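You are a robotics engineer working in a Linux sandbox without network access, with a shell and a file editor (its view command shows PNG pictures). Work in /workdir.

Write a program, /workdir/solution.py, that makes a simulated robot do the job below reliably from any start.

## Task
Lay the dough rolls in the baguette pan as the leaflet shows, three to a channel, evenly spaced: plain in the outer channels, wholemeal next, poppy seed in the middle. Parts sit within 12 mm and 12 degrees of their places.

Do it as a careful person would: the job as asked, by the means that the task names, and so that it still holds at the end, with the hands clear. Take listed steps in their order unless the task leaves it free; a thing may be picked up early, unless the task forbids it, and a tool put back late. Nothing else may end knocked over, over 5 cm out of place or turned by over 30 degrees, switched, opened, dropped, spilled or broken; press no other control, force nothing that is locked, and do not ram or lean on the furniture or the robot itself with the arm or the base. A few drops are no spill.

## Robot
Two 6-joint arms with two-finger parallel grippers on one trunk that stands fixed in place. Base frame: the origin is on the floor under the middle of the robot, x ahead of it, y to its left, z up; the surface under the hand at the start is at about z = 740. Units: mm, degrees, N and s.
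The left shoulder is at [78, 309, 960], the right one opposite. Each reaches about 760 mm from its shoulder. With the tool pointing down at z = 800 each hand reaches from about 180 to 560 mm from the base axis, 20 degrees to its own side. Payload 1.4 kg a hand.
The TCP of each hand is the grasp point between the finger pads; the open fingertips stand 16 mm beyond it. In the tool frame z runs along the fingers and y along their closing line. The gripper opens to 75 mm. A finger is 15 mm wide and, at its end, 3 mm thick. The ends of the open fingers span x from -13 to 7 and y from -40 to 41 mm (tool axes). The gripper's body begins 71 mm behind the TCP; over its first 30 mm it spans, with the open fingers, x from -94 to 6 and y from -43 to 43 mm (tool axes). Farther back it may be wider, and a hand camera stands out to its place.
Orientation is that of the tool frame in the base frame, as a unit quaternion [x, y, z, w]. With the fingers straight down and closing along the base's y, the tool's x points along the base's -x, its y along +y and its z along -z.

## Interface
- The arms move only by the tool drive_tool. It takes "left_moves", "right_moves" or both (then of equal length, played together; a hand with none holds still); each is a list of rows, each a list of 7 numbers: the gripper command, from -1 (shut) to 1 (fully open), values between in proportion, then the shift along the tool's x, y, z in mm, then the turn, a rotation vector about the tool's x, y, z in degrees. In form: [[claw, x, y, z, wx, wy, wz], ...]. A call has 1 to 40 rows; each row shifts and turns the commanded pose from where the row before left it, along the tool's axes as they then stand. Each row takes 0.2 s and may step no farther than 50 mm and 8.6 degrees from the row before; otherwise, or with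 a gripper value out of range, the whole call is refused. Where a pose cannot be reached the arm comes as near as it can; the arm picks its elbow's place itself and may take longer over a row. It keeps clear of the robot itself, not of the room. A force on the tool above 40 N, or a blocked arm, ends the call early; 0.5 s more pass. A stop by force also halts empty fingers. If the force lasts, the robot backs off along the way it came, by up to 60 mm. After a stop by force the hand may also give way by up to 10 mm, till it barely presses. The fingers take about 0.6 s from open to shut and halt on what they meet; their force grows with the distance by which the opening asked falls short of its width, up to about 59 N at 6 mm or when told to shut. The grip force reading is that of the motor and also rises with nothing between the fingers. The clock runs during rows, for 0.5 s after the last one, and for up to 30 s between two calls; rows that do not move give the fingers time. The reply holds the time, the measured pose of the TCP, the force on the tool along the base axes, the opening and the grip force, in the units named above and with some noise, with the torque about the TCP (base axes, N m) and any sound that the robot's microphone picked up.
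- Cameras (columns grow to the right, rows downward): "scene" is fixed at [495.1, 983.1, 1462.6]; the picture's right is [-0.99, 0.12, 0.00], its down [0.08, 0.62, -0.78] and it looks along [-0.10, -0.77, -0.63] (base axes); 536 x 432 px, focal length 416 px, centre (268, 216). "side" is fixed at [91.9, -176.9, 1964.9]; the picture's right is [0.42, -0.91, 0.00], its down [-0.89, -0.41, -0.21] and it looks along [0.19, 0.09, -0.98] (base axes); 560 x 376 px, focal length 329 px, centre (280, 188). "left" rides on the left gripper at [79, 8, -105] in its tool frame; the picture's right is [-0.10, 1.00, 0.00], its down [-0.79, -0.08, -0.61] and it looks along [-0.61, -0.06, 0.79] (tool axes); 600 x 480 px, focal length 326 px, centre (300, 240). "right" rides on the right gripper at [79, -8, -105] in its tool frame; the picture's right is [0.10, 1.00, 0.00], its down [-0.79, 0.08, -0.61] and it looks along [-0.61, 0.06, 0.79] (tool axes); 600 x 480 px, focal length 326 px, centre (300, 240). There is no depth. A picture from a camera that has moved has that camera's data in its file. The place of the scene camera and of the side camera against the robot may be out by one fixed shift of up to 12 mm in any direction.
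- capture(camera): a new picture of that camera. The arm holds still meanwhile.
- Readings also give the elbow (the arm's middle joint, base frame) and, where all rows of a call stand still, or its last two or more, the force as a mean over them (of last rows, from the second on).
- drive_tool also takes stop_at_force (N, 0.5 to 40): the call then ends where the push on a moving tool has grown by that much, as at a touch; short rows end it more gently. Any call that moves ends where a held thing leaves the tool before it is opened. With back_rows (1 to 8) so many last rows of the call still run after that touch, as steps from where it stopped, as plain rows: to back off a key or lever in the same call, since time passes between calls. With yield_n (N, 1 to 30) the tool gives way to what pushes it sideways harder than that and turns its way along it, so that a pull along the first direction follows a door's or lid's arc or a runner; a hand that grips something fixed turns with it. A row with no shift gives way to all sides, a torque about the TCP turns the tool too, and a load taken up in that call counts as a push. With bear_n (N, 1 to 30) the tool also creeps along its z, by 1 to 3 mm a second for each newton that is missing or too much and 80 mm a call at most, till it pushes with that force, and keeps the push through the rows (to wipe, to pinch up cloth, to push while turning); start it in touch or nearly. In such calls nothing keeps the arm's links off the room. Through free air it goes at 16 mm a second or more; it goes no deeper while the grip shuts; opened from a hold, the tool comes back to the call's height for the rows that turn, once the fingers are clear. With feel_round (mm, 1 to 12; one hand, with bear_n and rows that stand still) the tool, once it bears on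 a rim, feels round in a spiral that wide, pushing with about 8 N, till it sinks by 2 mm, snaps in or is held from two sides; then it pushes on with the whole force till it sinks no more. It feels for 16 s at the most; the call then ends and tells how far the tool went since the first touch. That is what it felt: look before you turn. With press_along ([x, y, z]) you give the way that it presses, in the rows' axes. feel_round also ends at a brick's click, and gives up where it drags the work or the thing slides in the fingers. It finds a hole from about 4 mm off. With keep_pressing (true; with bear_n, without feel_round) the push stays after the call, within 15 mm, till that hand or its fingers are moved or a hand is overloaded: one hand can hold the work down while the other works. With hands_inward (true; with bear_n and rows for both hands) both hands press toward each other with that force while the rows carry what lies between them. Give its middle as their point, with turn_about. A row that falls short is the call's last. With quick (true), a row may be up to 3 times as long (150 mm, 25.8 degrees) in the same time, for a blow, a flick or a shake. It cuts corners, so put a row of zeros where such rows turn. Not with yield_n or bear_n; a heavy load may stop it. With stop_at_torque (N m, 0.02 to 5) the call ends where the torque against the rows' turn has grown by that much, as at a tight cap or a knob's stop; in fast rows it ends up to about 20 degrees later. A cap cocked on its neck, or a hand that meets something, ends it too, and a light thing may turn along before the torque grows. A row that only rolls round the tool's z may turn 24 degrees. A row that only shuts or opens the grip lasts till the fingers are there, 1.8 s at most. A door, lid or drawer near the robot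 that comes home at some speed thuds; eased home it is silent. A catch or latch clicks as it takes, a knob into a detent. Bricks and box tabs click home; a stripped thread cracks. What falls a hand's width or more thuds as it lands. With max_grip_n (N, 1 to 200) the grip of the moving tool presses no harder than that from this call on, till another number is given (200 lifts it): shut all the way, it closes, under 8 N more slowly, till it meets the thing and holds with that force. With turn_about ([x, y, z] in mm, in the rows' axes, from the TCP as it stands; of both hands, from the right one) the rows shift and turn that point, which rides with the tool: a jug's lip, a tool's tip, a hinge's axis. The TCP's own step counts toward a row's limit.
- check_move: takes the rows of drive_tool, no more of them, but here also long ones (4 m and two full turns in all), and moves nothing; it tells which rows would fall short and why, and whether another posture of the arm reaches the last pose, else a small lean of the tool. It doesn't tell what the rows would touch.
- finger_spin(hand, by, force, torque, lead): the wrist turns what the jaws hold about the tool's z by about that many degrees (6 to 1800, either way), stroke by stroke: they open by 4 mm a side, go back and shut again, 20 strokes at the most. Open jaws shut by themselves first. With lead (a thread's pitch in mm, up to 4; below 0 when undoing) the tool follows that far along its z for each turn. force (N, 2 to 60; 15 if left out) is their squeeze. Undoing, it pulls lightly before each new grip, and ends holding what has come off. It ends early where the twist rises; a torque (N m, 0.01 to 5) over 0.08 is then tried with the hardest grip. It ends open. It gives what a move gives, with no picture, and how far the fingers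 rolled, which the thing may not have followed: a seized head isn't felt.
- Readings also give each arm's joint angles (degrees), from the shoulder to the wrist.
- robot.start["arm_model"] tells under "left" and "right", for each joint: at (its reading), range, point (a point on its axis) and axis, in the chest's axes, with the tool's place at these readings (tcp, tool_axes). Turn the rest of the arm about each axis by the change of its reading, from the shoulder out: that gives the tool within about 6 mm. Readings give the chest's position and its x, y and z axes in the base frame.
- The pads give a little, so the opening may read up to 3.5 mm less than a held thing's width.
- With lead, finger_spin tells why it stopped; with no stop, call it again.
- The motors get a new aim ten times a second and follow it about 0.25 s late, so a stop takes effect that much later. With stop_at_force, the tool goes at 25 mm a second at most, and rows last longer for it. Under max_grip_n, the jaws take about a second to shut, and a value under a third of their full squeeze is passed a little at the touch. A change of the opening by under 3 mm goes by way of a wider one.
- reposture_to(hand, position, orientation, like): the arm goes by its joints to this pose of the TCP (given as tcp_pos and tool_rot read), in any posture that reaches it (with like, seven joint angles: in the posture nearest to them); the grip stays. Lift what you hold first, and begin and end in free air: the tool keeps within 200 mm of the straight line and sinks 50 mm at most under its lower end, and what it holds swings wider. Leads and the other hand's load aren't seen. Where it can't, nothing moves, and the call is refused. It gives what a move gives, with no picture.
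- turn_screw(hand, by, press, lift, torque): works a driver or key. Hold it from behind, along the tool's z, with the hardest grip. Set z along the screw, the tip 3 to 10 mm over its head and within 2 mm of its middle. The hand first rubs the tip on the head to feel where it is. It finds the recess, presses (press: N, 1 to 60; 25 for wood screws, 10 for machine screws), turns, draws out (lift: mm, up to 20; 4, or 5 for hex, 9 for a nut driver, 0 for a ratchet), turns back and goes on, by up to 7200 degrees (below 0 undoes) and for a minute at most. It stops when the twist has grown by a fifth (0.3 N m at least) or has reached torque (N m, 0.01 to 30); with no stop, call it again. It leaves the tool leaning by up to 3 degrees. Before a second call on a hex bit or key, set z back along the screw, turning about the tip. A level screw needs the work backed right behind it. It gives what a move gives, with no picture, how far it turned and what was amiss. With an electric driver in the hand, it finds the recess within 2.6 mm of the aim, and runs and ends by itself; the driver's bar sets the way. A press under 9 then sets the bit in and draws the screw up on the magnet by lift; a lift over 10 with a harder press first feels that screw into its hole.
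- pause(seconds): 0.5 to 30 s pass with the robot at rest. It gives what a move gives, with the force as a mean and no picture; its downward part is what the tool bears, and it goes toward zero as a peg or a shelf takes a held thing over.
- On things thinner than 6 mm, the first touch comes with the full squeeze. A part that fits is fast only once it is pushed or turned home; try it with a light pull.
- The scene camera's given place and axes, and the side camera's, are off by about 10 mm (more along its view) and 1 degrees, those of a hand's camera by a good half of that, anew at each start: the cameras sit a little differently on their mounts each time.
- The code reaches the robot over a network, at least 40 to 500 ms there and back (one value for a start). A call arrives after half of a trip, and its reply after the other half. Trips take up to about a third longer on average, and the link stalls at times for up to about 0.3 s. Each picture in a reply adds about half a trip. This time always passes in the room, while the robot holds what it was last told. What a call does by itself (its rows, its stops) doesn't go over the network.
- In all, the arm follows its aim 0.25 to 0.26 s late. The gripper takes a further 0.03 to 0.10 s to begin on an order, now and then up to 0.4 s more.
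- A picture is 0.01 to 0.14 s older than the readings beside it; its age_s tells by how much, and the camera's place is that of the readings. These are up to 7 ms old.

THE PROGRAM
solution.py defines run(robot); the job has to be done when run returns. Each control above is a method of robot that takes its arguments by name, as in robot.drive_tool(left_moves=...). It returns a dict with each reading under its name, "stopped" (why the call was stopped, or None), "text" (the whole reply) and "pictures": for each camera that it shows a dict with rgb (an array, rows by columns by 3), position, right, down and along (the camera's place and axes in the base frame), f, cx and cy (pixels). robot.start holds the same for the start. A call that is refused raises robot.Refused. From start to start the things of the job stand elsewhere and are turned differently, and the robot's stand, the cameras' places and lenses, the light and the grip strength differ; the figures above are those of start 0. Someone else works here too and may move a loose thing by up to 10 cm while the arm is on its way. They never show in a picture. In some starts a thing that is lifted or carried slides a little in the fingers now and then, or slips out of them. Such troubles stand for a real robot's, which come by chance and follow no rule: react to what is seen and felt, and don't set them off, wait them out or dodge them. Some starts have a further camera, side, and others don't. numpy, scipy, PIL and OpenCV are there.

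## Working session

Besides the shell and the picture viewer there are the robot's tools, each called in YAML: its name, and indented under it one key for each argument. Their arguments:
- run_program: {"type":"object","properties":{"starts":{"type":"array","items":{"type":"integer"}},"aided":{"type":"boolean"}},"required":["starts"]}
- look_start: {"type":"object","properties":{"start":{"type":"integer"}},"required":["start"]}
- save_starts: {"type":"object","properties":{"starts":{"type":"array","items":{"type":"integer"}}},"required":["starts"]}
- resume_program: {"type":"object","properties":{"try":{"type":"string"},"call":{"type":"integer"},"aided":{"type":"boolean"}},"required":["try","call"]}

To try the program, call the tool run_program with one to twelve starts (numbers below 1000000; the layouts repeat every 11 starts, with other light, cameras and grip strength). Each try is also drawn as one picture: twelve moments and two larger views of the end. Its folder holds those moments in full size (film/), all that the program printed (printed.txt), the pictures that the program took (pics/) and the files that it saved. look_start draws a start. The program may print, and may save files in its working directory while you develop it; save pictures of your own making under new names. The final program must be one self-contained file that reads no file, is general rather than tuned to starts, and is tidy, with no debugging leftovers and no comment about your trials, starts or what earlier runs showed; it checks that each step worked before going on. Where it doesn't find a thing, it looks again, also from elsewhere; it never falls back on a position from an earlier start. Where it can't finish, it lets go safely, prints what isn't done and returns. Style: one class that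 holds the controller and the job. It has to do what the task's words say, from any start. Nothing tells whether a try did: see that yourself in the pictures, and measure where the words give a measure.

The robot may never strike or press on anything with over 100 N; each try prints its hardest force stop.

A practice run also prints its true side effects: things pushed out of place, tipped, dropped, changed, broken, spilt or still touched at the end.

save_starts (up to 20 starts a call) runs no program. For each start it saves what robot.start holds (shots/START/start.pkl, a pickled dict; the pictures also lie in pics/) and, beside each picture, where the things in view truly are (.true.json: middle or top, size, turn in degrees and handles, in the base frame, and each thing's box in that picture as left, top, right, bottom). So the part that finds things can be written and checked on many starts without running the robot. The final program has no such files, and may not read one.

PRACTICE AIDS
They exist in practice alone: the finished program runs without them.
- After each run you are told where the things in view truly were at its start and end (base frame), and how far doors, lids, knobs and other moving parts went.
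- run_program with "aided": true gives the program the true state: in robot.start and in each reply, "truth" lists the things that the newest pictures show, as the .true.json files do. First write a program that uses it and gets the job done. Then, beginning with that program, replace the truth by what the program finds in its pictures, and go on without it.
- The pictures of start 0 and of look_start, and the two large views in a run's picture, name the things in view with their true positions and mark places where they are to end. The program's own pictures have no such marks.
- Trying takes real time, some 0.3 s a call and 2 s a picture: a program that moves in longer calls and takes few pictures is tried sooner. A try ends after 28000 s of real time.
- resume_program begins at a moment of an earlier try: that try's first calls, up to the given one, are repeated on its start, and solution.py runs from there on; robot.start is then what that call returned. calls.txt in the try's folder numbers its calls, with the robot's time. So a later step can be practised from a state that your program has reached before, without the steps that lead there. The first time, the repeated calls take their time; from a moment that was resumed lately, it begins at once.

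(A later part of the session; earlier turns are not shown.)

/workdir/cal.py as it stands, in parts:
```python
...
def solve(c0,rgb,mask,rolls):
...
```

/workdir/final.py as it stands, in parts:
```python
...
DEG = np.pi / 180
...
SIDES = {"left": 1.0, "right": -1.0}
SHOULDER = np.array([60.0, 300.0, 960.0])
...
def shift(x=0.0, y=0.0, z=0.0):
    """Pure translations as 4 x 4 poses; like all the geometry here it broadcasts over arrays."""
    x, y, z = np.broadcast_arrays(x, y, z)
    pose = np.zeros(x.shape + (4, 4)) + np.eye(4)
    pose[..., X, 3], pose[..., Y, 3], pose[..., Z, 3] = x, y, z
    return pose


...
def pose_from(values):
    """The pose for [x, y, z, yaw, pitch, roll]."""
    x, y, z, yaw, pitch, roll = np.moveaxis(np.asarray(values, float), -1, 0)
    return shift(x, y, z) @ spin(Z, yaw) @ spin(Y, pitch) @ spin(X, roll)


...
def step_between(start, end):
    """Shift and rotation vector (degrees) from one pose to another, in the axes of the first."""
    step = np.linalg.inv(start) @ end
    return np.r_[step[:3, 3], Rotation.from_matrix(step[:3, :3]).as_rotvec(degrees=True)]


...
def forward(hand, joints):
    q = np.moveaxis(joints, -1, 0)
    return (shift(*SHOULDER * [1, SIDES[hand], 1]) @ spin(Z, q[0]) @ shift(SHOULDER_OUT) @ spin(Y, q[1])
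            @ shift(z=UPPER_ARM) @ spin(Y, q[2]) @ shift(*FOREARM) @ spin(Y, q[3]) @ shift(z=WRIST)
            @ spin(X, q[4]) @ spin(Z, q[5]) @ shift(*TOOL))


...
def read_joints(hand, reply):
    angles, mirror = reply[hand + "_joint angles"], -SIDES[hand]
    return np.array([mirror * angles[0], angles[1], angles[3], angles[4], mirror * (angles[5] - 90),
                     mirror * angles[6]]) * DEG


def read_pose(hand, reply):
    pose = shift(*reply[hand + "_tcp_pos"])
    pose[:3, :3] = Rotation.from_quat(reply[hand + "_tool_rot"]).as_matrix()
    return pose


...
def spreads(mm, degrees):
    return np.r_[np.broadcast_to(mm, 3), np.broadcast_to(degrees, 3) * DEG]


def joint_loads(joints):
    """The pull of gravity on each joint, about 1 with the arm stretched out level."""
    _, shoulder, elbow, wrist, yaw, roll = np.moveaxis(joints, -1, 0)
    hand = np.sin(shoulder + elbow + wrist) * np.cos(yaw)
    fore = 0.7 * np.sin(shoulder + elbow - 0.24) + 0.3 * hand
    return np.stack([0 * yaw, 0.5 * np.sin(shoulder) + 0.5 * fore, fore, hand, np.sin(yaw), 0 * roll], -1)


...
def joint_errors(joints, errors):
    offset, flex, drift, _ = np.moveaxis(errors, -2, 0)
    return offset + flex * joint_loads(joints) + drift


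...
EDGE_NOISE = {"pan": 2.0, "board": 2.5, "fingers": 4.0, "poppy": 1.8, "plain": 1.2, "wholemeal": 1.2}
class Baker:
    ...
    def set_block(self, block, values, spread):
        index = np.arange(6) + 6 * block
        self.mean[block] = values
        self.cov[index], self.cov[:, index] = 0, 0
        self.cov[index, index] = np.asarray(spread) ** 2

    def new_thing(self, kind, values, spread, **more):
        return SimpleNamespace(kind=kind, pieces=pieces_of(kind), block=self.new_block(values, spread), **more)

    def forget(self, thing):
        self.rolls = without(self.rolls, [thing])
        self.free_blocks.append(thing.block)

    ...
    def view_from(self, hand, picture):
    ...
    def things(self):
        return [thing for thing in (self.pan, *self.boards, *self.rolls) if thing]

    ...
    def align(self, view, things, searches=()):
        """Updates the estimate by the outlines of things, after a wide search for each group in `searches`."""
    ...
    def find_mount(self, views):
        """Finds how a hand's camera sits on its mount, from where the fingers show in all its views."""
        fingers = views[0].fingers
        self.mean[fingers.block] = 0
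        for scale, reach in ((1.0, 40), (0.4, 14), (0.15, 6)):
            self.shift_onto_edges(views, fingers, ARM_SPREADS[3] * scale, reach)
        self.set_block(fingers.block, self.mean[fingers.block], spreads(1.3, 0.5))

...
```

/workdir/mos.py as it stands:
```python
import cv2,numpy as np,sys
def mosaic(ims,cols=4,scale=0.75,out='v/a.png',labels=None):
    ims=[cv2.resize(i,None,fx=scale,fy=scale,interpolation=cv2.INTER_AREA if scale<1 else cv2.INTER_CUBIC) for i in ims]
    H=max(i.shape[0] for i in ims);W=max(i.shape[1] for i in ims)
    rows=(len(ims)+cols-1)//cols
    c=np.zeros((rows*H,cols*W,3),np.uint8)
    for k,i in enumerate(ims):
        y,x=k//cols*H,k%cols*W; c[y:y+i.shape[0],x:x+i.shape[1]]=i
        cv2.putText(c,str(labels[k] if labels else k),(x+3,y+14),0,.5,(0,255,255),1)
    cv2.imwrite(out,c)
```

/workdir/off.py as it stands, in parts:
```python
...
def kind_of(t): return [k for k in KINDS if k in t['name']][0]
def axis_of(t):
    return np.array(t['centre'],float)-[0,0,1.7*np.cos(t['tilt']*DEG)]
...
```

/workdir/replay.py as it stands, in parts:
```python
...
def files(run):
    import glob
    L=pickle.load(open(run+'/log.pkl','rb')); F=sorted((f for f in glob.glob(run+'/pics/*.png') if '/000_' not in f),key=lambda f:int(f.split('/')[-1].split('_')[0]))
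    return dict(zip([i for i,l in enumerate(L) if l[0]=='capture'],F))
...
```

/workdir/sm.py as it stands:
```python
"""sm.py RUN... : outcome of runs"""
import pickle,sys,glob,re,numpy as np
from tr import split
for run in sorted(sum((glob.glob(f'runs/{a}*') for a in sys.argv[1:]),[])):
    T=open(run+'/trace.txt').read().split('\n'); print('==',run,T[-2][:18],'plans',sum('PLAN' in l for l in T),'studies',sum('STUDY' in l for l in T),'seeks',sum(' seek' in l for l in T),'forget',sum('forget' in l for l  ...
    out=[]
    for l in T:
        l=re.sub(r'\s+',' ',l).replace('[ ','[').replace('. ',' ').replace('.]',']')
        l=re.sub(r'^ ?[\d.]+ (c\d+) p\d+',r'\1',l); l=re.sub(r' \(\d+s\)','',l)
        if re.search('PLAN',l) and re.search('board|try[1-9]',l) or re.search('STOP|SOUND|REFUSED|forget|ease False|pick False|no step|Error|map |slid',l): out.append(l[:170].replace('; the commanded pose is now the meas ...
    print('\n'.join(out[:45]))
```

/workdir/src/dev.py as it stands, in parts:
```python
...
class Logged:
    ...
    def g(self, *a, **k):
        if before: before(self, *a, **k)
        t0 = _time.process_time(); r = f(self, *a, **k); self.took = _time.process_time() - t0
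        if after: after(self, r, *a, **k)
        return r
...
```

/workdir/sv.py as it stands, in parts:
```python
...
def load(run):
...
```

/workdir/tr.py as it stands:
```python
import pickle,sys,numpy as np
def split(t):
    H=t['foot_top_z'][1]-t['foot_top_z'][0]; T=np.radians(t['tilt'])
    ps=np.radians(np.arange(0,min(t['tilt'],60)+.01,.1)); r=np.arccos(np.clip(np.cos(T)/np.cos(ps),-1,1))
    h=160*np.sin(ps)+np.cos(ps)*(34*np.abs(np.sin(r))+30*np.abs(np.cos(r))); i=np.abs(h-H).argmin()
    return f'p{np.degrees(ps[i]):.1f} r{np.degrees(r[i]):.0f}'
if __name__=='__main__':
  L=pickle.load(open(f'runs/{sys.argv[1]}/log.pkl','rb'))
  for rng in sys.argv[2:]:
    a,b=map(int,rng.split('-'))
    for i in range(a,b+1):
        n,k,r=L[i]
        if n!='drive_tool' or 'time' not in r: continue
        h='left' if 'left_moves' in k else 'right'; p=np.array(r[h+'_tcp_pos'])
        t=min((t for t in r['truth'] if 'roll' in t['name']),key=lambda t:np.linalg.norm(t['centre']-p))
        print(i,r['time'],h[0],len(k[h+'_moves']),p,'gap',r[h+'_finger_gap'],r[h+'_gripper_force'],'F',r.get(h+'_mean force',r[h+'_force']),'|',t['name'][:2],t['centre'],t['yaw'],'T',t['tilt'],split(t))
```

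```bash
cd /workdir && python3 sm.py 021_start1 | cut -c1-160
```

```text
== runs/021_start1 1497.9 c691 p212 e plans 34 studies 1 seeks 40 forget 10 Not done: no roll lies right in channel 1 at 190 mm, channel 4 at 0 mm, channel 5 at
c26 map pan [427.1 87.8] y0.3 true [429.0, 85.0, 757.0] rolls 12
c63 ease False miss[-1.4 -1 10.4] [577.5 280.3 782.2] lean-4 pitch1 F[-0.9 0.4 7.9]
 STOP call 64 stopped in row 6 (left hand): the held thing left the tool 
c65 forget pl[-0 -0 8] y-180 p0 t-176(1.00) |err[-274.1 360.8 -756.9] y87 T1
c93 ease False miss[2.6 2.6 13.7] [579.9 286.2 785.4] lean-4 pitch0 F[0.2 0.7 8.4]
c104 PLAN left pl[441 552 766] y84 p-0 t0(0.99) |err[-12.1 7.1 0.3] y1 T1 -> 0 try1 cost0.9 s-0 lean0 pitch-0 depth7.0 gap55
c120 ease False miss[-5.4 1.2 11.5] [571.3 283 783.2] lean-2 pitch2 F[1.9 2.2 13.4]
c131 PLAN left pl[439 550 766] y84 p-0 t-0(0.98) |err[-13.2 7.4 0.4] y1 T1 -> 0 try2 cost1.5 s-0 lean0 pitch-0 depth7.0 gap55
c147 ease False miss[-3.8 -1.9 9.9] [572.8 283.1 781.3] lean0 pitch1 F[-7.5 -0.4 9.8]
c158 PLAN left pl[441 555 766] y84 p-0 t0(0.98) |err[-14.1 8.2 0.3] y1 T3 -> 0 try3 cost1.4 s-12 lean-4 pitch-0 depth7.0 gap55
 STOP call 177 None left hand out of reach, approached as far as the arm can: row 1 (row 1: the arm can't take that pose from this posture; short by 0.0 mm and 
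c239 forget pl[574 283 759] y86 p-0 t-0(0.97) |err[-9.5 11.4 -0.5] y1 T7
c256 PLAN left pl[748 407 754] y22 p-3 t-32(1.00) |err[-9.9 16.1 -0.8] y1 T31 -> board try0 cost18.8 s-30 lean-12 pitch-42 depth7.0 gap54
c260 forget pl[748 407 753] y22 p-3 t-32(1.00) |err[-9.7 16.3 -1.1] y1 T31
c262 pick False gap 53.9
c274 PLAN left pl[748 407 754] y22 p-3 t0(0.14) |err[-10.5 15.7 -0.4] y1 T31 -> board try1 cost42.7 s-30 lean-12 pitch-42 depth7.0 gap55
c278 forget pl[748 407 754] y22 p-3 t-0(0.20) |err[-10.4 15.7 -0.5] y1 T31
c280 pick False gap 55.4
c290 PLAN left pl[747 407 754] y21 p-3 t0(0.89) |err[-11 16.2 -0.1] y0 T31 -> board try2 cost22.1 s-30 lean-8 pitch-42 depth7.0 gap54
c294 forget pl[747 407 754] y22 p-3 t-0(0.94) |err[-10.7 16 -0.5] y1 T31
c296 pick False gap 53.9
c306 PLAN left pl[745 405 754] y19 p-1 t-0(0.55) |err[-13 13.8 -0.9] y-2 T31 -> board try3 cost32.6 s-30 lean-12 pitch-40 depth7.0 gap54
c310 forget pl[744 406 754] y21 p-3 t-0(0.94) |err[-13.9 14.5 -0.2] y-0 T31
c312 pick False gap 54.3
c322 PLAN left pl[746 407 754] y21 p-1 t-0(1.00) |err[-11.9 16.2 -0.8] y-0 T31 -> board try4 cost43.9 s-42 lean-12 pitch-40 depth7.0 gap54
 STOP call 325 stopped in row 4 (left hand): the force on the tool passed its limit at 40 N (the readings are from after the stop); the commanded pose is now th
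c326 forget pl[746 407 754] y21 p-1 t0(1.00) |err[-11.9 16.2 -0.7] y-0 T31
c328 pick False gap 53.9
c332 PLAN left pl[747 407 753] y21 p-0 t0(0.96) |err[-10.9 16.5 -1.1] y0 T31 -> board try5 cost47.3 s-42 lean-8 pitch-40 depth7.0 gap54
c338 ease False miss[-11.2 -3.8 1.5] [698.2 389.1 758.7] lean-8 pitch-41 F[-10.6 -1.6 3.8]
c340 pick False gap 54.1
c340 PLAN left pl[749 408 753] y22 p-4 t0(0.99) |err[-9.3 16.5 -1.4] y1 T31 -> board try6 cost46.3 s-42 lean0 pitch-44 depth7.0 gap46
c344 forget pl[749 408 753] y22 p-4 t-0(0.99) |err[-8.8 16.6 -1.5] y1 T31
c346 pick False gap 46.6
c346 PLAN right pl[338 -348 765] y95 p0 t-0(1.00) |err[5.5 7.8 0.1] y1 T1 -> board try0 cost4.1 s0 lean4 pitch-0 depth7.0 gap55
c367 PLAN right pl[364 -352 765] y93 p0 t0(1.00) |err[5.9 8.5 0.2] y1 T1 -> board try1 cost29.7 s0 lean8 pitch-0 depth7.0 gap55
c387 PLAN right pl[362 -349 765] y93 p0 t0(1.00) |err[5.9 7.6 0.1] y1 T1 -> board try2 cost29.7 s-12 lean4 pitch-0 depth7.0 gap55
c403 PLAN right pl[363 -350 766] y93 p0 t-0(1.00) |err[5.3 8.8 0.2] y1 T1 -> board try3 cost30.1 s0 lean4 pitch-0 depth7.0 gap55
c421 PLAN right pl[364 -350 766] y93 p0 t-0(1.00) |err[5.7 8.3 0.2] y1 T1 -> board try4 cost30.0 s11 lean-4 pitch8 depth7.0 gap55
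c439 PLAN right pl[364 -352 766] y93 p0 t0(1.00) |err[5.6 7.7 0.2] y1 T1 -> board try5 cost30.0 s-12 lean8 pitch-0 depth7.0 gap55
c455 PLAN right pl[362 -350 765] y93 p0 t0(1.00) |err[5.4 8.1 0.1] y1 T1 -> board try6 cost29.8 s1 lean-4 pitch-8 depth7.0 gap55
c475 PLAN right pl[367 -348 766] y94 p0 t0(1.00) |err[5.5 8.4 0.2] y2 T1 -> board try7 cost30.0 s0 lean8 pitch-0 depth7.0 gap55
 STOP call 483 stopped in row 7 (right hand): the held thing left the tool 
c485 forget pl[-2 -0 8] y-1 p-1 t-172(0.72) |err[-276.2 360.9 -757.7] y86 T1
c487 PLAN right pl[365 -346 765] y93 p1 t0(0.91) |err[5.3 7.9 0.1] y1 T1 -> board try8 cost32.5 s12 lean-4 pitch1 depth7.0 gap55
```

```bash
cd /workdir && cat see.py tr.py; python3 tr.py 021_start1 44-70 | cut -c1-200
```

```text
"""see.py RUN CALL... : replays and draws what the looks at these calls matched"""
from replay import *
import numpy as np
from mos import mosaic
def draw(v,sights,K=1):
    im=np.clip((v.rgb[...,::-1]/255)**.8*255,0,255).astype(np.uint8); im=cv2.resize(im,None,fx=K,fy=K).copy()
    for s in sights:
        for p,ok in zip(s.pixels[:,2],s.found): cv2.circle(im,tuple(np.round((p+.5)*K-.5).astype(int).tolist()),1,(0,255,0) if ok else (0,0,255),-1)
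    return im
if __name__=='__main__':
    run='runs/'+sys.argv[1]; calls=[int(a) for a in sys.argv[2:]]; ims={}
    G={}; exec(compile(open(run+'/solution.py').read(),'sol','exec'),G); look=G['Baker'].look
    def spy(B,*a,**k):
        v=look(B,*a,**k); c=len(B.robot.log)-1
        if c in calls: ims[c]=draw(v,v.sights)
        return v
    G['Baker'].look=spy
    if 'exp' not in G: G['Baker'].run=lambda B:(B.survey() and B.fill_pan())
    try: G['run'](Replay(run,max(calls)))
    except Done: pass
    mosaic(list(ims.values()),cols=3 if len(ims)>4 else 2,scale=1 if len(ims)<5 else .85,labels=list(ims))
import pickle,sys,numpy as np
def split(t):
    H=t['foot_top_z'][1]-t['foot_top_z'][0]; T=np.radians(t['tilt'])
    ps=np.radians(np.arange(0,min(t['tilt'],60)+.01,.1)); r=np.arccos(np.clip(np.cos(T)/np.cos(ps),-1,1))
    h=160*np.sin(ps)+np.cos(ps)*(34*np.abs(np.sin(r))+30*np.abs(np.cos(r))); i=np.abs(h-H).argmin()
    return f'p{np.degrees(ps[i]):.1f} r{np.degrees(r[i]):.0f}'
if __name__=='__main__':
  L=pickle.load(open(f'runs/{sys.argv[1]}/log.pkl','rb'))
  for rng in sys.argv[2:]:
    a,b=map(int,rng.split('-'))
    for i in range(a,b+1):
        n,k,r=L[i]
        if n!='drive_tool' or 'time' not in r: continue
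        h='left' if 'left_moves' in k else 'right'; p=np.array(r[h+'_tcp_pos'])
        t=min((t for t in r['truth'] if 'roll' in t['name']),key=lambda t:np.linalg.norm(t['centre']-p))
        print(i,r['time'],h[0],len(k[h+'_moves']),p,'gap',r[h+'_finger_gap'],r[h+'_gripper_force'],'F',r.get(h+'_mean force',r[h+'_force']),'|',t['name'][:2],t['centre'],t['yaw'],'T',t['tilt'],split(t))
44 125.8 l 13 [615.2 475.1 906.9] gap 74.8 0.0 F [-5.81, -3.8, -0.41] | wh [569.0, 537.0, 767.0] -96.0 T 1 p0.0 r1
46 131.8 l 15 [ 195.4  488.2 1058. ] gap 74.8 0.1 F [1.51, 1.17, 2.09] | pl [277.0, 560.0, 767.0] -94.0 T 1 p0.0 r1
47 136.5 r 19 [ 595.1 -381.3  946.6] gap 74.9 0.0 F [-8.01, -0.27, -1.81] | pl [586.0, -327.0, 767.0] -104.0 T 1 p0.0 r1
49 143.1 r 20 [ 191.9 -489.1 1057.3] gap 74.9 0.2 F [1.31, -1.23, 1.88] | wh [274.0, -361.0, 767.0] -87.0 T 1 p0.0 r1
50 146.5 l 12 [446.  558.3 848.3] gap 55.3 0.0 F [-4.37, -3.15, -0.93] | pl [453.0, 551.0, 767.0] -94.0 T 1 p0.0 r1
52 150.1 l 5 [448.1 560.3 807.5] gap 55.3 0.0 F [-0.12, -0.01, 1.01] | pl [453.0, 551.0, 767.0] -94.0 T 1 p0.0 r1
54 153.2 l 4 [451.8 563.6 789.2] gap 55.3 0.1 F [-0.01, 0.22, 1.34] | pl [453.0, 551.0, 767.0] -94.0 T 1 p0.0 r1
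55 154.9 l 4 [450.5 561.6 778. ] gap 55.3 0.1 F [-1.16, -0.69, 1.5] | pl [453.0, 551.0, 767.0] -94.0 T 1 p0.0 r1
56 157.6 l 2 [450.8 561.4 777.8] gap 33.6 11.7 F [-0.5, -0.27, 1.89] | pl [452.0, 551.0, 767.0] -94.0 T 1 p0.0 r1
57 160.1 l 8 [446.  559.8 848.9] gap 33.6 11.6 F [0.43, -0.7, -3.01] | pl [448.0, 548.0, 836.0] -94.0 T 1 p0.5 r1
59 165.2 l 13 [582.4 277.8 850.1] gap 33.6 11.9 F [-6.94, -0.68, -1.1] | pl [582.0, 273.0, 840.0] -91.0 T 1 p0.5 r1
60 167.2 l 5 [584.9 281.3 816.6] gap 33.6 11.8 F [0.2, -0.39, 0.58] | pl [583.0, 277.0, 806.0] -90.0 T 1 p0.5 r1
62 171.4 l 6 [586.7 278.7 787.6] gap 23.9 7.5 F [-0.5, 0.32, 4.9] | pl [584.0, 277.0, 761.0] -94.0 T 3 p1.2 r3
63 173.2 l 4 [586.6 277.4 788. ] gap 20.3 8.6 F [-2.25, 0.24, 7.81] | pl [584.0, 277.0, 761.0] -94.0 T 3 p1.2 r3
64 175.3 l 9 [585.  278.  802.7] gap 6.1 0.1 F [3.3, -0.7, 0.7] | pl [584.0, 277.0, 761.0] -94.0 T 2 p1.1 r2
65 178.8 l 13 [443.5 555.  846.1] gap 0.2 10.6 F [5.24, 4.01, -0.25] | wh [394.0, 553.0, 767.0] -94.0 T 1 p0.0 r1
66 180.7 l 2 [443.3 555.2 846.3] gap 75.0 0.0 F [4.99, 3.84, -0.46] | wh [394.0, 553.0, 767.0] -94.0 T 1 p0.0 r1
68 186.0 l 13 [376.2 534.8 985.3] gap 75.0 0.0 F [3.87, 3.03, 2.23] | wh [394.0, 553.0, 767.0] -94.0 T 1 p0.0 r1
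70 191.7 l 13 [ 415.6  501.2 1017.3] gap 75.0 0.0 F [4.13, 1.79, 1.78] | wh [394.0, 553.0, 767.0] -94.0 T 1 p0.0 r1
```

```bash
cd /workdir && sed -i "s/lambda B:(B.survey() and B.fill_pan())/lambda B:(B.survey() and (B.make_room(),B.fill_pan()))/" see.py replay.py && grep -n " c1[5-9][0-9] " runs/021_start3/trace.txt | cut -c1-175 | sed -n 8,24p; python3 see.py 021_start3 29 38 171 175 178 182
```

```text
75: 353.4 c166 p48   gap 41 -> 41.4
76: 355.6 c168 p49   look r n14 [fi80 wh100* pl69 pl88 wh57 wh83 pa21 bo100] wh[ 414. -146.  759.] y89 p-0 t-0(0.98) |err[ 1.8  3.  -0.3] y1 T5
77: 355.6 c168 p49 PLAN right wh[ 679. -291.  750.] y127 p-0 t-0(0.96) |err[ 4.4  3.3 -2.9] y0 T3 -> 5 try0 cost11.6 s40 lean12 pitch-23 depth5.7 gap46 (0s)
78: 359.5 c170 p50   look r n14 [fi88 wh94* pa14 bo60] wh[ 678. -290.  751.] y127 p-0 t0(0.97) |err[ 3.4  4.1 -2.2] y0 T3
79: 361.8 c172 p51   look r n14 [fi88 wh95* bo74] wh[ 679. -290.  751.] y127 p-0 t0(0.98) |err[ 3.8  3.9 -2.7] y0 T3
80: 368.7 c176 p51   ease True miss[2.  0.3 1.9] [ 655.1 -259.   761.9] lean12 pitch-23 F[5.3 1.6 0.1]
81: 370.8 c177 p51   gap 0 -> 30.1
82: 370.8 c177 p51   pick True gap 30.1
83: 373.0 c179 p52   look r n14 [fi75 wh96* pa40 bo65] wh[ 648. -279.  813.] y126 p-1 t0(0.98) |err[ 3.7  5.4 -0.9] y1 T3
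84: 382.0 c182 p53   forget pl[486.  50. 760.] y-91 p-0 t-0(0.98) |err[-6.6 -7.   0.3] y1 T5
85: 382.0 c182 p53   look r n13 [fi70 wh92* wh100 pl67 pl47? wh88 wh0 pa0] wh[414.  26. 790.] y-88 p-1 t-0(0.98) |err[-2.6  5.4 -2.9] y2 T4
86: 389.1 c186 p53   ease True miss[ 0.9 -4.7 -1.8] [411.9   2.7 771. ] lean12 pitch-22 F[-4.1 -3.7 -0.5]
87: 390.6 c187 p53   gap 39 -> 38.8
88: 392.9 c189 p54   look r n13 [fi90 pl100 wh95* wh21 wh0 pa7] wh[410.  40. 759.] y-91 p0 t-0(0.96) |err[-2.1  3.  -0.2] y2 T4
89: 392.9 c189 p54 seek
90: 397.1 c191 p55   look r n14 [fi86 wh95 wh85 pl67 wh82 wh0 pa56 bo80] pl[489.  62. 760.] y90 p0 t0(0.97) |err[-3.7  5.4  0.2] y2 T5
91: 397.1 c191 p55 seek
```

View /workdir/v/a.png

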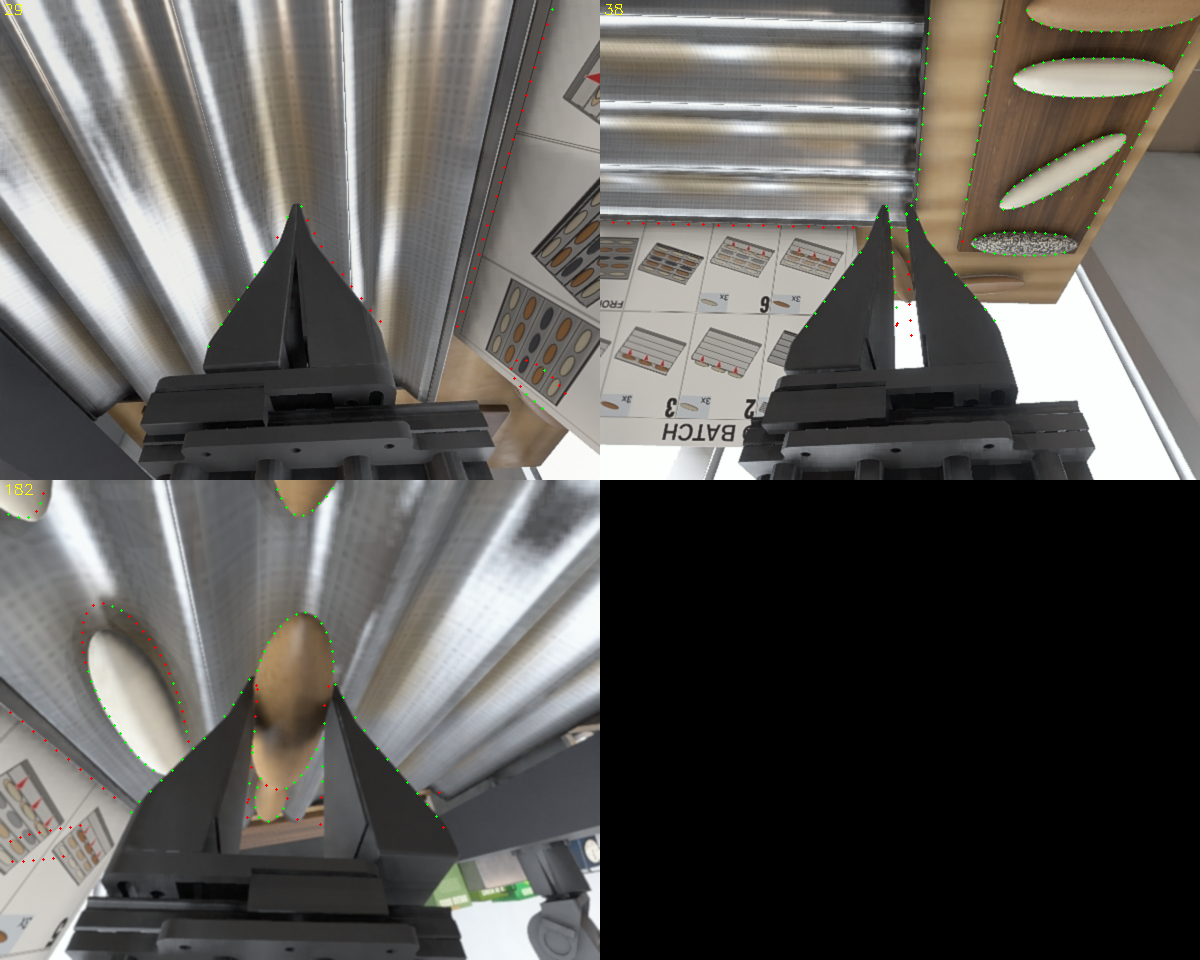

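```bash
cd /workdir && cat mos.py; cat > pv.py <<'EOF'
from replay import files
import pickle,cv2,numpy as np,glob
from mos import mosaic
ims=[];lab=[]
for run in ['016_start4','018_start0','018_start5','019_start6','021_start1','019_start3']:
    L=pickle.load(open(f'runs/{run}/log.pkl','rb')); F=files('runs/'+run); C=[]
    pan=[t for t in L[0][2]['truth'] if 'pan' in t['name']][0]['centre']
    for i,f in F.items():
        p=next(iter(L[i][2]['pictures'].values())); e=np.array(p['position'])
        if abs(e[0]-pan[0]-100)<110 and abs(e[1]-pan[1])<110 and e[2]<960: C.append(i)
    if C: i=C[min(1,len(C)-1)]; ims.append(cv2.imread(F[i])); lab.append(run+':'+str(i))
mosaic(ims,cols=3,scale=.8,labels=lab)
EOF
python3 pv.py
```

```text
import cv2,numpy as np,sys
def mosaic(ims,cols=4,scale=0.75,out='v/a.png',labels=None):
    ims=[cv2.resize(i,None,fx=scale,fy=scale,interpolation=cv2.INTER_AREA if scale<1 else cv2.INTER_CUBIC) for i in ims]
    H=max(i.shape[0] for i in ims);W=max(i.shape[1] for i in ims)
    rows=(len(ims)+cols-1)//cols
    c=np.zeros((rows*H,cols*W,3),np.uint8)
    for k,i in enumerate(ims):
        y,x=k//cols*H,k%cols*W; c[y:y+i.shape[0],x:x+i.shape[1]]=i
        cv2.putText(c,str(labels[k] if labels else k),(x+3,y+14),0,.5,(0,255,255),1)
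    cv2.imwrite(out,c)
```

View /workdir/v/a.png

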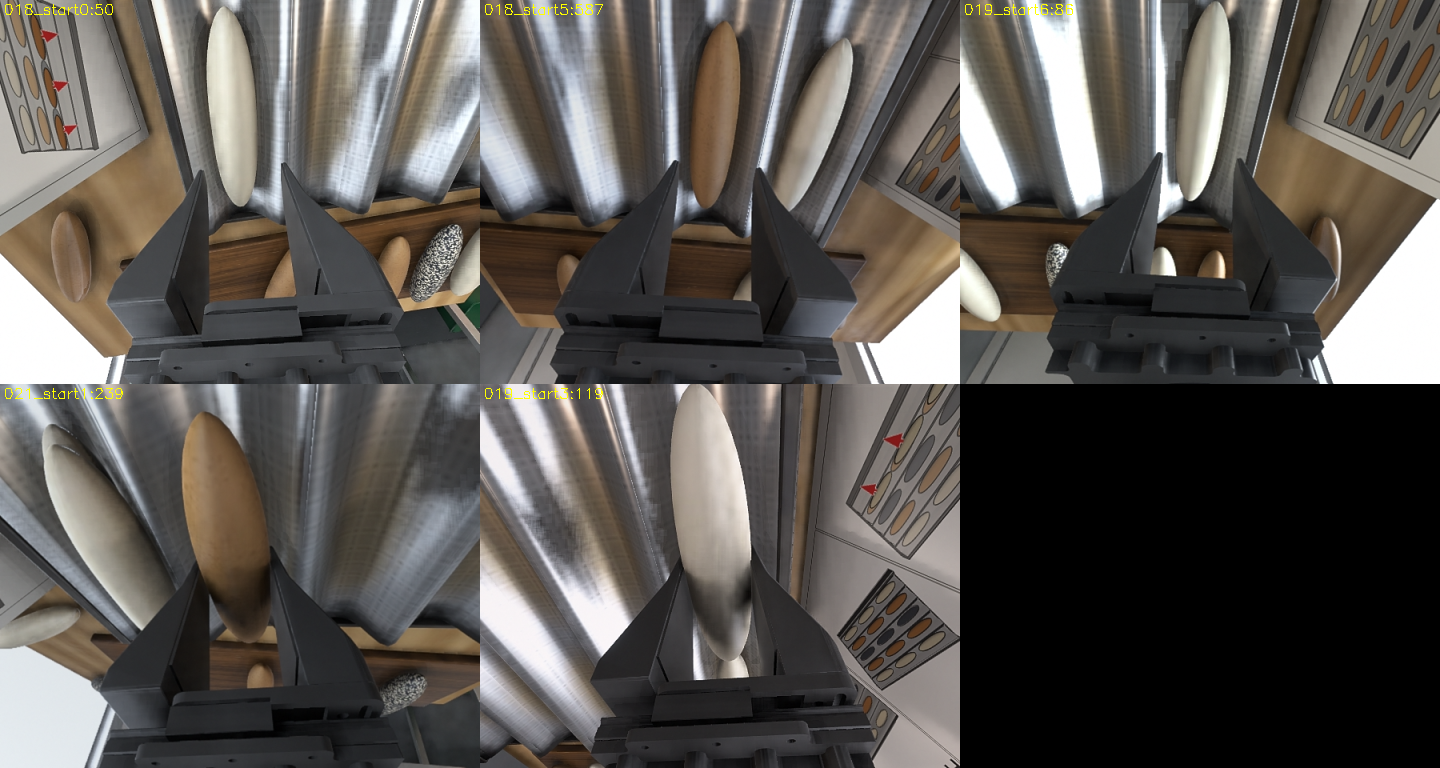

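```bash
cd /workdir && cat cal3.py | head -50; cat tcp.py | head -30
```

```text
from cal import *
import kin
from mos import mosaic
def mesh(s):
    a,b,c1,c2,d,p,q,e=s
    t=np.linspace(0,np.pi,41); x=np.cos(t); r=(1-np.abs(x)**p)**(1/q); ph=np.arange(32)*np.pi/16
    sp=lambda v:np.sign(v)*np.abs(v)**(2/e)
    y=b*r[:,None]*sp(np.cos(ph)); z=r[:,None]*sp(np.sin(ph))*np.where(np.sin(ph)>0,c1,c2)
    return np.stack([a*x[:,None]+0*y,y,np.maximum(z,-d)+d],-1).reshape(-1,3)
def sil(c,M,cen,R):
    p=proj(c,cen+M@R.T); i=cv2.convexHull(p.astype(np.float32),returnPoints=False).ravel()
    return i,p[i]
def samples(c,M,cen,R,n=72):
    i,p=sil(c,M,cen,R); j=np.roll(i,-1); d=np.roll(p,-1,0)-p; l=np.linalg.norm(d,axis=1); S=np.r_[0,np.cumsum(l)]
    s=(np.arange(n)+.5)*S[-1]/n; k=np.searchsorted(S,s)-1; w=((s-S[k])/l[k])[:,None]
    P=p[k]+w*d[k]; return (i[k],j[k],w),P,normals(P)
def ikq(h,p,R):
    lo,hi=kin.LOW.copy(),kin.HIGH.copy(); kin.LOW[:]=-9;kin.HIGH[:]=9; q=inverse(h,p,R); kin.LOW[:]=lo;kin.HIGH[:]=hi; return q
if __name__=='__main__':
  run='runs/005_start7'
  st,S=load(run+'/log.pkl'); rolls,res=pickle.load(open(run+'/cal.pkl','rb'))
  rolls=[(k,c*[1,1,0]+[0,0,752],R) for k,c,R in rolls]
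  masks={h:fingers([s['pic']['rgb'] for s in S if s['hand']==h]) for h in SIDES}
  res=[r for r in res if len(r[3])>=5]
  sh=np.array([80,17,17,17,13,2.2,2.2,2]); X=[r[2].copy() for r in res]; F=[feats(r[0]['pic']['rgb']) for r in res]
  dr=np.zeros((len(rolls),3)); lens=np.zeros(3)
  for rad in (6,4,3,3,3):
    M=mesh(sh); E=[]
    def rp(i,dr): return rolls[i][1]+[dr[i,0],dr[i,1],0],about(2,dr[i,2]/57.3)@rolls[i][2]
    def cm(v,x,lens): return dict(moved(res[v][1],x),f=res[v][1]['f']*(1+lens[0]/100),k=lens[1]/100)
    for v,r in enumerate(res):
        c=cm(v,X[v],lens)
        for i,(k,cen,R) in enumerate(rolls):
            if k=='poppy' or ((cen-c['pos'])@c['rot'])[2]<90 or np.linalg.norm(cen-c['pos'])>500: continue
            ix,p,n=samples(c,M,*rp(i,dr)); s=np.arange(-rad,rad+.01,.2); P=p[:,None]+s[None,:,None]*n[:,None]
            ok=mc(masks[r[0]['hand']],[P[...,1],P[...,0]],order=0,cval=1).max(1)==0
            u=mc(np.exp(F[v][k]),[P[...,1],P[...,0]],order=3,prefilter=False); g=-(u[:,6:]-u[:,:-6]); j=g.argmax(1); ok&=(g.max(1)>8)&(j>0)&(j<g.shape[1]-1)
            if ok.sum()>10: E.append((v,i,[a[ok] for a in ix],(p+s[j+3][:,None]*n)[ok],n[ok]))
    nv=len(res)
    def un(z): return z[:8],z[8:11],z[11:11+6*nv].reshape(-1,6),z[11+6*nv:].reshape(-1,3)
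    def f(z):
        sh,lens,X,dr=un(z); M=mesh(sh); C=[cm(v,X[v],lens) for v in range(nv)]; o=[]
        for v,i,(a,b,w),q,n in E:
            cen,R=rp(i,dr); o.append(((proj(C[v],cen+(M[a]*(1-w)+M[b]*w)@R.T)-q)*n).sum(1)+lens[2])
        return np.concatenate(o+[dr.ravel()*3,lens/2,(sh[:1]-80)*30,[(sh[2]+sh[4]-30)*30],(X[:,:3]/20).ravel()])
    z=np.r_[sh,lens,np.ravel(X),dr.ravel()]
    for it in range(2):
        r0=f(z); J=np.array([(f(z+d*1e-2)-r0)/1e-2 for d in np.eye(len(z))]).T; w=1/(1+(r0/.7)**2); w[sum(len(e[4]) for e in E):]=1
        z=z-np.linalg.solve(J.T@(J*w[:,None])+1e-2*np.eye(len(z)),J.T@(w*r0))
    sh,lens,X,dr=un(z); print(np.round(sh,2).tolist(),np.round(lens,2).tolist(),np.median(np.abs(f(z))).round(3))
from lag import *
for run in sys.argv[1:]:
    L=pickle.load(open(run+'/log.pkl','rb'))
    for h in SIDES:
        E=[]
        for n,k,r in L:
            if n=='drive_tool' and h+'_moves' in k and 25<r.get(h+'_finger_gap',0)<35 and k[h+'_moves'][0][0]==-1 and r[h+'_tcp_pos'][2]<800:
                T=read_pose(h,r); t=min((t for t in r['truth'] if 'roll' in t['name']),key=lambda t:np.linalg.norm(t['centre']-T[:3,3]))
                d=np.array(t['centre'])-(T@shift(z=9))[:3,3]; a=np.array([np.cos(t['yaw']*DEG),np.sin(t['yaw']*DEG),0])
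                if abs(a[1])>.95 and T[2,2]<-.97 and np.linalg.norm(d)<25: E.append(d)
        if E: print(run,h,len(E),'median',np.median(E,0),'sd',np.std(E,0))
```

```bash
cd /workdir && cat > cam.py <<'EOF'
"""cam.py RUN.. : true camera poses from the true places of things"""
exec(open('sv.py').read().split("def one(")[0])
def one(run):
    B,V,T=load(run); L=pickle.load(open(run+'/log.pkl','rb')); F=files(run); out=[]
    for h in SIDES: B.find_mount([v for v in V if v.hand==h])
    M={h:B.arms[h].mount@pose_from(B.mean[B.arms[h].blocks[3]]) for h in SIDES}
    for h in SIDES:
        b=B.arms[h].blocks; B.set_block(b[3],B.mean[b[3]],spreads(.01,.001))
    prev={h:read_joints(h,L[0][2]) for h in SIDES}; way={h:np.zeros(6) for h in SIDES}
    for i,(n,k,r) in enumerate(L):
        if 'left_tcp_pos' in r:
            B.reply=r
            for h in SIDES:
                q=read_joints(h,r); d=q-prev[h]; way[h]=np.where(np.abs(d)>.3*DEG,np.sign(d),way[h]); prev[h]=q
        if n!='capture' or i not in F: continue
        h=k['camera']; v=B.view_from(h,dict(r['pictures'][h],rgb=cv2.imread(F[i])[...,::-1].copy()))
        for t in B.things(): B.forget(t)
        B.pan=None; want=[]
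        for t in r['truth']:
            if 'pan' in t['name']:
                B.pan=B.new_thing('pan',[*t['centre'][:2],740,(t['yaw']+90)*DEG,0,0],spreads([.3,.3,.1],[.1,.01,.01])); want.append(B.pan)
            elif 'roll' in t['name']:
                x=B.new_thing(kind_of(t),[*axis_of(t),t['yaw']*DEG,0,0],spreads(.35,[.3,.7,.01])); B.rolls.append(x)
                if t['tilt']<9 and t['centre'][2]<769: want.append(x)
        b=B.arms[h].blocks; B.set_block(b[2],np.zeros(6),np.ones(6)*1.0*DEG)
        S=B.align(v,want,[want])
        if not S: continue
        f=np.concatenate([s.found for s in S if s.thing.kind!='pan'] or [np.zeros(1)])
        # information on the camera's pose alone
        e=B.mean[b]; E=lambda e:forward(h,v.joints+joint_errors(v.joints,e))@M[h]; eye=E(e)
        J=np.array([step_between(eye,E(e+np.outer([0,0,1,0],d)*1e-4))/1e-4 for d in np.eye(6)]).T
        A=np.concatenate([s.effects[s.found][:,6*b[2]:6*b[2]+6]/EDGE_NOISE[s.thing.kind] for s in S])@np.linalg.pinv(J)
        out.append(dict(call=i,hand=h,q=v.joints,way=way[h].copy(),eye=eye,info=A.T@A,found=f.mean(),n=f.sum(),gap=v.gap,mount=M[h],grip=B.reply[h+'_gripper_force'],nominal=B.arms[h].mount,read=read_pose(h,B.reply)))
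    pickle.dump(out,open(run+'/cams.pkl','wb')); return run,len(out),sum(o['found']>.8 and o['n']>60 for o in out)
if __name__=='__main__':
    with Pool(2) as p:
        for r in p.imap(one,['runs/'+a for a in sys.argv[1:]]): print(r,flush=True)
EOF
time python3 cam.py 021_start3 021_start1 019_start6 019_start3 018_start5 018_start0
```

```text
('runs/021_start3', 237, np.int64(132))
('runs/021_start1', 207, np.int64(132))
('runs/019_start6', 146, np.int64(79))
('runs/019_start3', 239, np.int64(143))
('runs/018_start5', 221, np.int64(201))
('runs/018_start0', 210, np.int64(109))
real	1m13.067s
user	2m12.103s
sys	0m1.020s
```

```bash
cd /workdir && cat > cam2.py <<'EOF'
exec(open('off.py').read())
RUNS='021_start3 021_start1 019_start6 019_start3 018_start5 018_start0'.split()
def data(run,h):
    return [o for o in pickle.load(open(f'runs/{run}/cams.pkl','rb')) if o['hand']==h and o['found']>.8 and o['n']>50]
def small(v): 
    p=shift(*v[:3]); p[:3,:3]=Rotation.from_rotvec(v[3:],degrees=True).as_matrix(); return p
PARTS={'off':6,'flex':6,'tool':6,'base':6,'way':6,'scale':6,'mount':6,'sin':12,'sign':6}
SD={'off':np.ones(6)*2,'flex':np.ones(6)*1.5,'tool':np.r_[5,5,5,3,3,3],'base':np.r_[5,5,5,1,1,1],'way':np.ones(6)*.5,'scale':np.ones(6)*2,'mount':np.r_[1.3,1.3,1.3,.5,.5,.5],'sin':np.ones(12)*1.5,'sign':np.ones(6)*.5}
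def model(h,o,P):
    q=o['q']; g=lambda k:P.get(k,np.zeros(PARTS[k]))
    e=g('off')+g('flex')*joint_loads(q)+g('way')*o['way']+g('scale')*(q-[0,.4,1.4,1,0,0])+g('sin')[:6]*np.sin(2*q)+g('sin')[6:]*np.cos(2*q)+g('sign')*np.tanh(joint_loads(q)*20)
    S=shift(*SHOULDER*[1,SIDES[h],1])
    return S@small(g('base'))@np.linalg.inv(S)@forward(h,q+e*DEG)@small(g('tool'))@o['mount']@small(g('mount'))
def fit(h,D,parts,floor=(.7,.12)):
    sd=np.concatenate([SD[k] for k in parts]); un=lambda z:dict(zip(parts,np.split(z*sd,np.cumsum([PARTS[k] for k in parts])[:-1])))
    W=[np.linalg.cholesky(np.linalg.inv(np.linalg.inv(o['info']+1e-4*np.eye(6))+np.diag(np.repeat(floor,3)**2))).T for o in D]
    def f(z): P=un(z); return np.array([step_between(o['eye'],model(h,o,P)) for o in D])
    z=np.zeros(len(sd)); W=np.array(W); r0=f(z); J=np.stack([(f(d*1e-3)-r0)/1e-3 for d in np.eye(len(z))],-1); A=W@J
    for it in range(6):
        r=f(z); rw=(W@r[...,None])[...,0]; w=1/(1+(rw**2).sum(1)/(20 if it>1 else 1e4))
        z=z-np.linalg.solve(np.einsum('n,nij,nik->jk',w,A,A)+np.eye(len(z)),np.einsum('n,nij,ni->j',w,A,rw)+z)
    r=f(z); return un(z),((W@r[...,None])[...,0]**2).sum(1),r
if __name__=='__main__':
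  for run in RUNS:
    for h in SIDES:
        D=data(run,h)[:90]; s=f'{run} {h[0]} {len(D):3d} '
        for parts in sys.argv[1:]:
            P,c,r=fit(h,D,parts.split('+')); s+=f' {np.median(c):5.1f}/{np.percentile(c,85):5.1f}'
        print(s,flush=True)
EOF
time python3 cam2.py off+flex+mount off+flex+mount+tool off+flex+mount+base off+flex+mount+way off+flex+mount+scale off+flex+mount+sign off+flex+mount+sin off+flex+mount+tool+base+way+scale+sin
```

```text
021_start3 l  58   30.1/431.3  29.3/432.7   7.7/ 15.3  24.6/399.0  26.3/206.0  31.1/431.8  26.4/138.9   5.1/ 15.7
021_start3 r  90    4.2/ 11.3   4.2/ 11.3   3.8/  8.4   3.0/  9.5   4.7/ 10.5   4.4/ 10.8   4.6/ 13.1   2.2/  5.9
021_start1 l  61   11.8/ 81.9  12.2/ 82.6   7.0/ 14.6  10.6/ 76.8  11.2/ 42.0  12.3/ 78.1   9.3/ 38.3   4.8/ 11.8
021_start1 r  77    6.4/ 12.9   6.4/ 12.9   5.0/  9.4   4.7/ 12.0   5.5/ 10.3   6.5/ 13.1   5.4/  9.5   3.1/  7.0
019_start6 l  35   13.1/ 45.8  13.1/ 44.3   4.7/ 10.9   8.7/ 30.8  11.5/ 39.9   8.1/ 33.1   7.5/ 13.8   2.7/  6.1
019_start6 r  49   46.7/140.7  41.3/136.1   8.6/ 25.0  41.7/147.0  27.6/ 87.7  45.2/140.6  29.4/ 80.4   6.3/ 20.2
019_start3 l  68   37.5/129.0  37.6/126.7  10.1/ 18.3  27.3/155.8  23.6/ 83.7  33.5/123.0  18.7/ 84.4   7.4/ 17.5
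019_start3 r  90    6.3/ 14.3   6.3/ 14.3   5.4/ 11.8   4.4/ 12.1   6.0/ 13.7   6.1/ 12.7   5.5/ 11.9   2.7/  7.1
018_start5 l  86    6.0/  9.8   5.9/  9.7   4.8/  8.9   3.5/  6.7   5.5/  9.2   5.5/  9.6   5.1/  8.9   2.4/  5.4
018_start5 r  90    4.2/  7.6   4.1/  7.5   3.8/  6.6   2.8/  6.3   3.4/  6.2   4.2/  7.7   3.3/  6.4   2.2/  4.6
018_start0 l  45    9.1/ 33.7   9.5/ 34.0   6.0/ 11.8   5.9/ 33.9   7.9/ 23.5   8.9/ 38.5  10.2/ 16.7   3.3/  8.2
018_start0 r  84    4.6/  9.8   4.6/ 10.0   4.5/  7.9   3.6/  7.7   4.6/  8.7   4.6/  9.8   4.5/  9.3   2.6/  6.3
real	0m55.038s
user	0m54.970s
sys	0m0.052s
```

```bash
cd /workdir && cat > cam3.py <<'EOF'
exec(open('cam2.py').read().split("if __name__")[0])
SD['base']=np.r_[15,15,15,1,1,1]
parts=sys.argv[1].split('+')
for run in RUNS:
    for h in SIDES:
        D=data(run,h)[:110]; P,c,r=fit(h,D,parts)
        print(run[-6:],h[0],f'{np.median(c):.1f}/{np.percentile(c,85):.1f}',' '.join(f"{k}{np.array2string(v,precision=2 if k in('way','sign') else 1,separator=' ')}" for k,v in P.items() if k!='mount'))
EOF
python3 cam3.py off+flex+mount+base+way | sed 's/  */ /g'; python3 cam2.py off+flex+mount+base+way off+flex+mount+base+way+sign off+flex+mount+base+way+tool off+flex+mount+base+way+scale off+flex+mount+base+way+sin
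```

```text
start3 l 5.7/15.0 off[ 0.3 1.3 -0. 2.4 1.2 -1.7] flex[ 0. 0.2 1.1 0.6 -0.7 0. ] base[12. 1.3 -1.2 -0.1 -1.7 0.1] way[-0.1 -0.05 -0.03 -0.09 -0.06 -0.03]
start3 r 2.3/6.1 off[-0.4 -0.4 0.3 -1.4 -2.1 -0.6] flex[ 0. 1.1 0.1 1.3 -0.9 0. ] base[-4.3 -2.6 0.2 -0.1 -0.6 -0.1] way[-0.13 -0.06 -0.02 -0.08 -0.02 -0.01]
start1 l 6.2/13.1 off[-0.7 1.4 -0.4 2.3 -2.5 -0.1] flex[ 0. -0.2 0.5 0.4 -0.6 0. ] base[ 8.5 -1.6 -1. -0.3 -1. -0.2] way[-0.07 -0.09 -0. -0.04 -0.05 -0.1 ]
start1 r 3.4/8.5 off[-0.5 -1.8 0.7 -1.6 -2.4 -1.8] flex[ 0. 1.9 -0.3 0.6 -0.5 0. ] base[-4.8 -1.9 -2.3 -0. -0.2 -0.1] way[-0.09 -0.05 0.02 -0.02 -0.04 0.02]
start6 l 4.4/7.9 off[0.4 1. 0.1 0.5 1.7 1.8] flex[ 0. 0.4 0.6 0.6 -0.7 0. ] base[ 3.7 0.5 -0.6 0.1 -1.5 0.1] way[-0.08 -0.07 -0.03 -0.08 -0.02 0.01]
start6 r 8.2/23.7 off[-0.7 -2.4 0.7 -3.9 -1.9 4.1] flex[ 0. 2. -0.4 1.2 -0.6 0. ] base[-15.7 -3.4 -1.1 0.1 0.2 -0.2] way[-0.06 0. -0.03 -0.03 -0.04 -0.05]
start3 l 7.6/18.2 off[ 0.3 1.8 -0.4 2.1 1.3 -1.8] flex[ 0. 0. 1.8 0.6 -0.8 0. ] base[11.3 1.7 0.3 0.1 -2. 0.1] way[-0.1 -0.09 -0.01 -0.1 -0.02 -0.05]
start3 r 3.6/9.8 off[-0.5 -0.6 0.3 -1.3 -2.1 -0.7] flex[ 0. 1.1 0.4 1.2 -0.7 0. ] base[-3.6 -1.3 0.1 -0.2 -0.6 -0.1] way[-0.12 -0.04 -0.02 -0.06 -0.06 -0.04]
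start5 l 2.5/5.4 off[-0.1 0.2 -0.2 -0.2 -1.2 -1.1] flex[ 0. 0.3 0.8 0.6 -0.7 0. ] base[ 0.9 -3.2 0.3 -0. -0.7 -0. ] way[-0.12 -0.06 -0.01 -0.06 0.01 -0.04]
start5 r 3.0/5.8 off[ 0.3 -0.6 0.1 -0.7 1.5 2.2] flex[ 0. 0.6 0.3 1. -0.4 0. ] base[-1.8 0.8 0.3 0.1 -0.1 0.1] way[-0.12 -0.03 -0.03 -0.04 -0.04 -0.07]
start0 l 3.5/10.2 off[0.7 0.7 0.1 0.4 3.1 1.9] flex[ 0. 0.4 0.6 1.1 -0.6 0. ] base[ 3.4 1.1 -0. 0.1 -1.4 0.2] way[-0.13 -0.07 0.02 -0.05 0.01 -0.03]
start0 r 3.2/6.3 off[ 0.4 -0.1 0. -0.2 1.3 2.3] flex[ 0. 0.5 0.2 0.6 -0.8 0. ] base[-0.6 -0.8 -0.5 0.1 -0.4 0.1] way[-0.09 -0.07 -0.02 -0.08 -0.02 -0.01]
021_start3 l  58    5.8/ 14.9   5.5/ 13.7   5.5/ 14.9   5.8/ 14.9   5.4/ 14.9
021_start3 r  90    2.3/  6.7   2.3/  6.6   2.3/  6.8   2.3/  6.8   2.2/  6.7
021_start1 l  61    6.3/ 13.0   5.9/ 13.1   6.3/ 13.1   6.2/ 14.6   5.2/ 11.4
021_start1 r  77    3.4/  8.5   3.4/  8.6   3.3/  8.7   3.4/  6.8   3.3/  7.0
019_start6 l  35    4.4/  7.9   4.1/  7.7   3.6/  8.2   3.7/  7.5   2.9/  6.3
019_start6 r  49    8.0/ 23.3   7.9/ 22.6   8.1/ 22.2   7.6/ 22.0   6.4/ 21.0
019_start3 l  68    7.6/ 18.2   7.9/ 17.3   7.7/ 16.6   7.0/ 17.5   6.4/ 15.8
019_start3 r  90    3.4/  9.5   3.4/  9.4   3.4/  9.1   3.1/  8.0   2.8/  7.4
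018_start5 l  86    2.5/  5.3   2.5/  5.0   2.5/  5.3   2.4/  5.5   2.4/  5.4
018_start5 r  90    2.7/  5.6   2.6/  5.5   2.7/  5.6   2.5/  5.0   2.2/  4.7
018_start0 l  45    3.5/ 10.2   3.2/  9.1   3.4/ 10.0   3.4/ 10.0   3.3/  8.5
018_start0 r  84    3.2/  6.3   2.9/  6.1   3.3/  6.1   2.9/  6.4   3.0/  6.6
```

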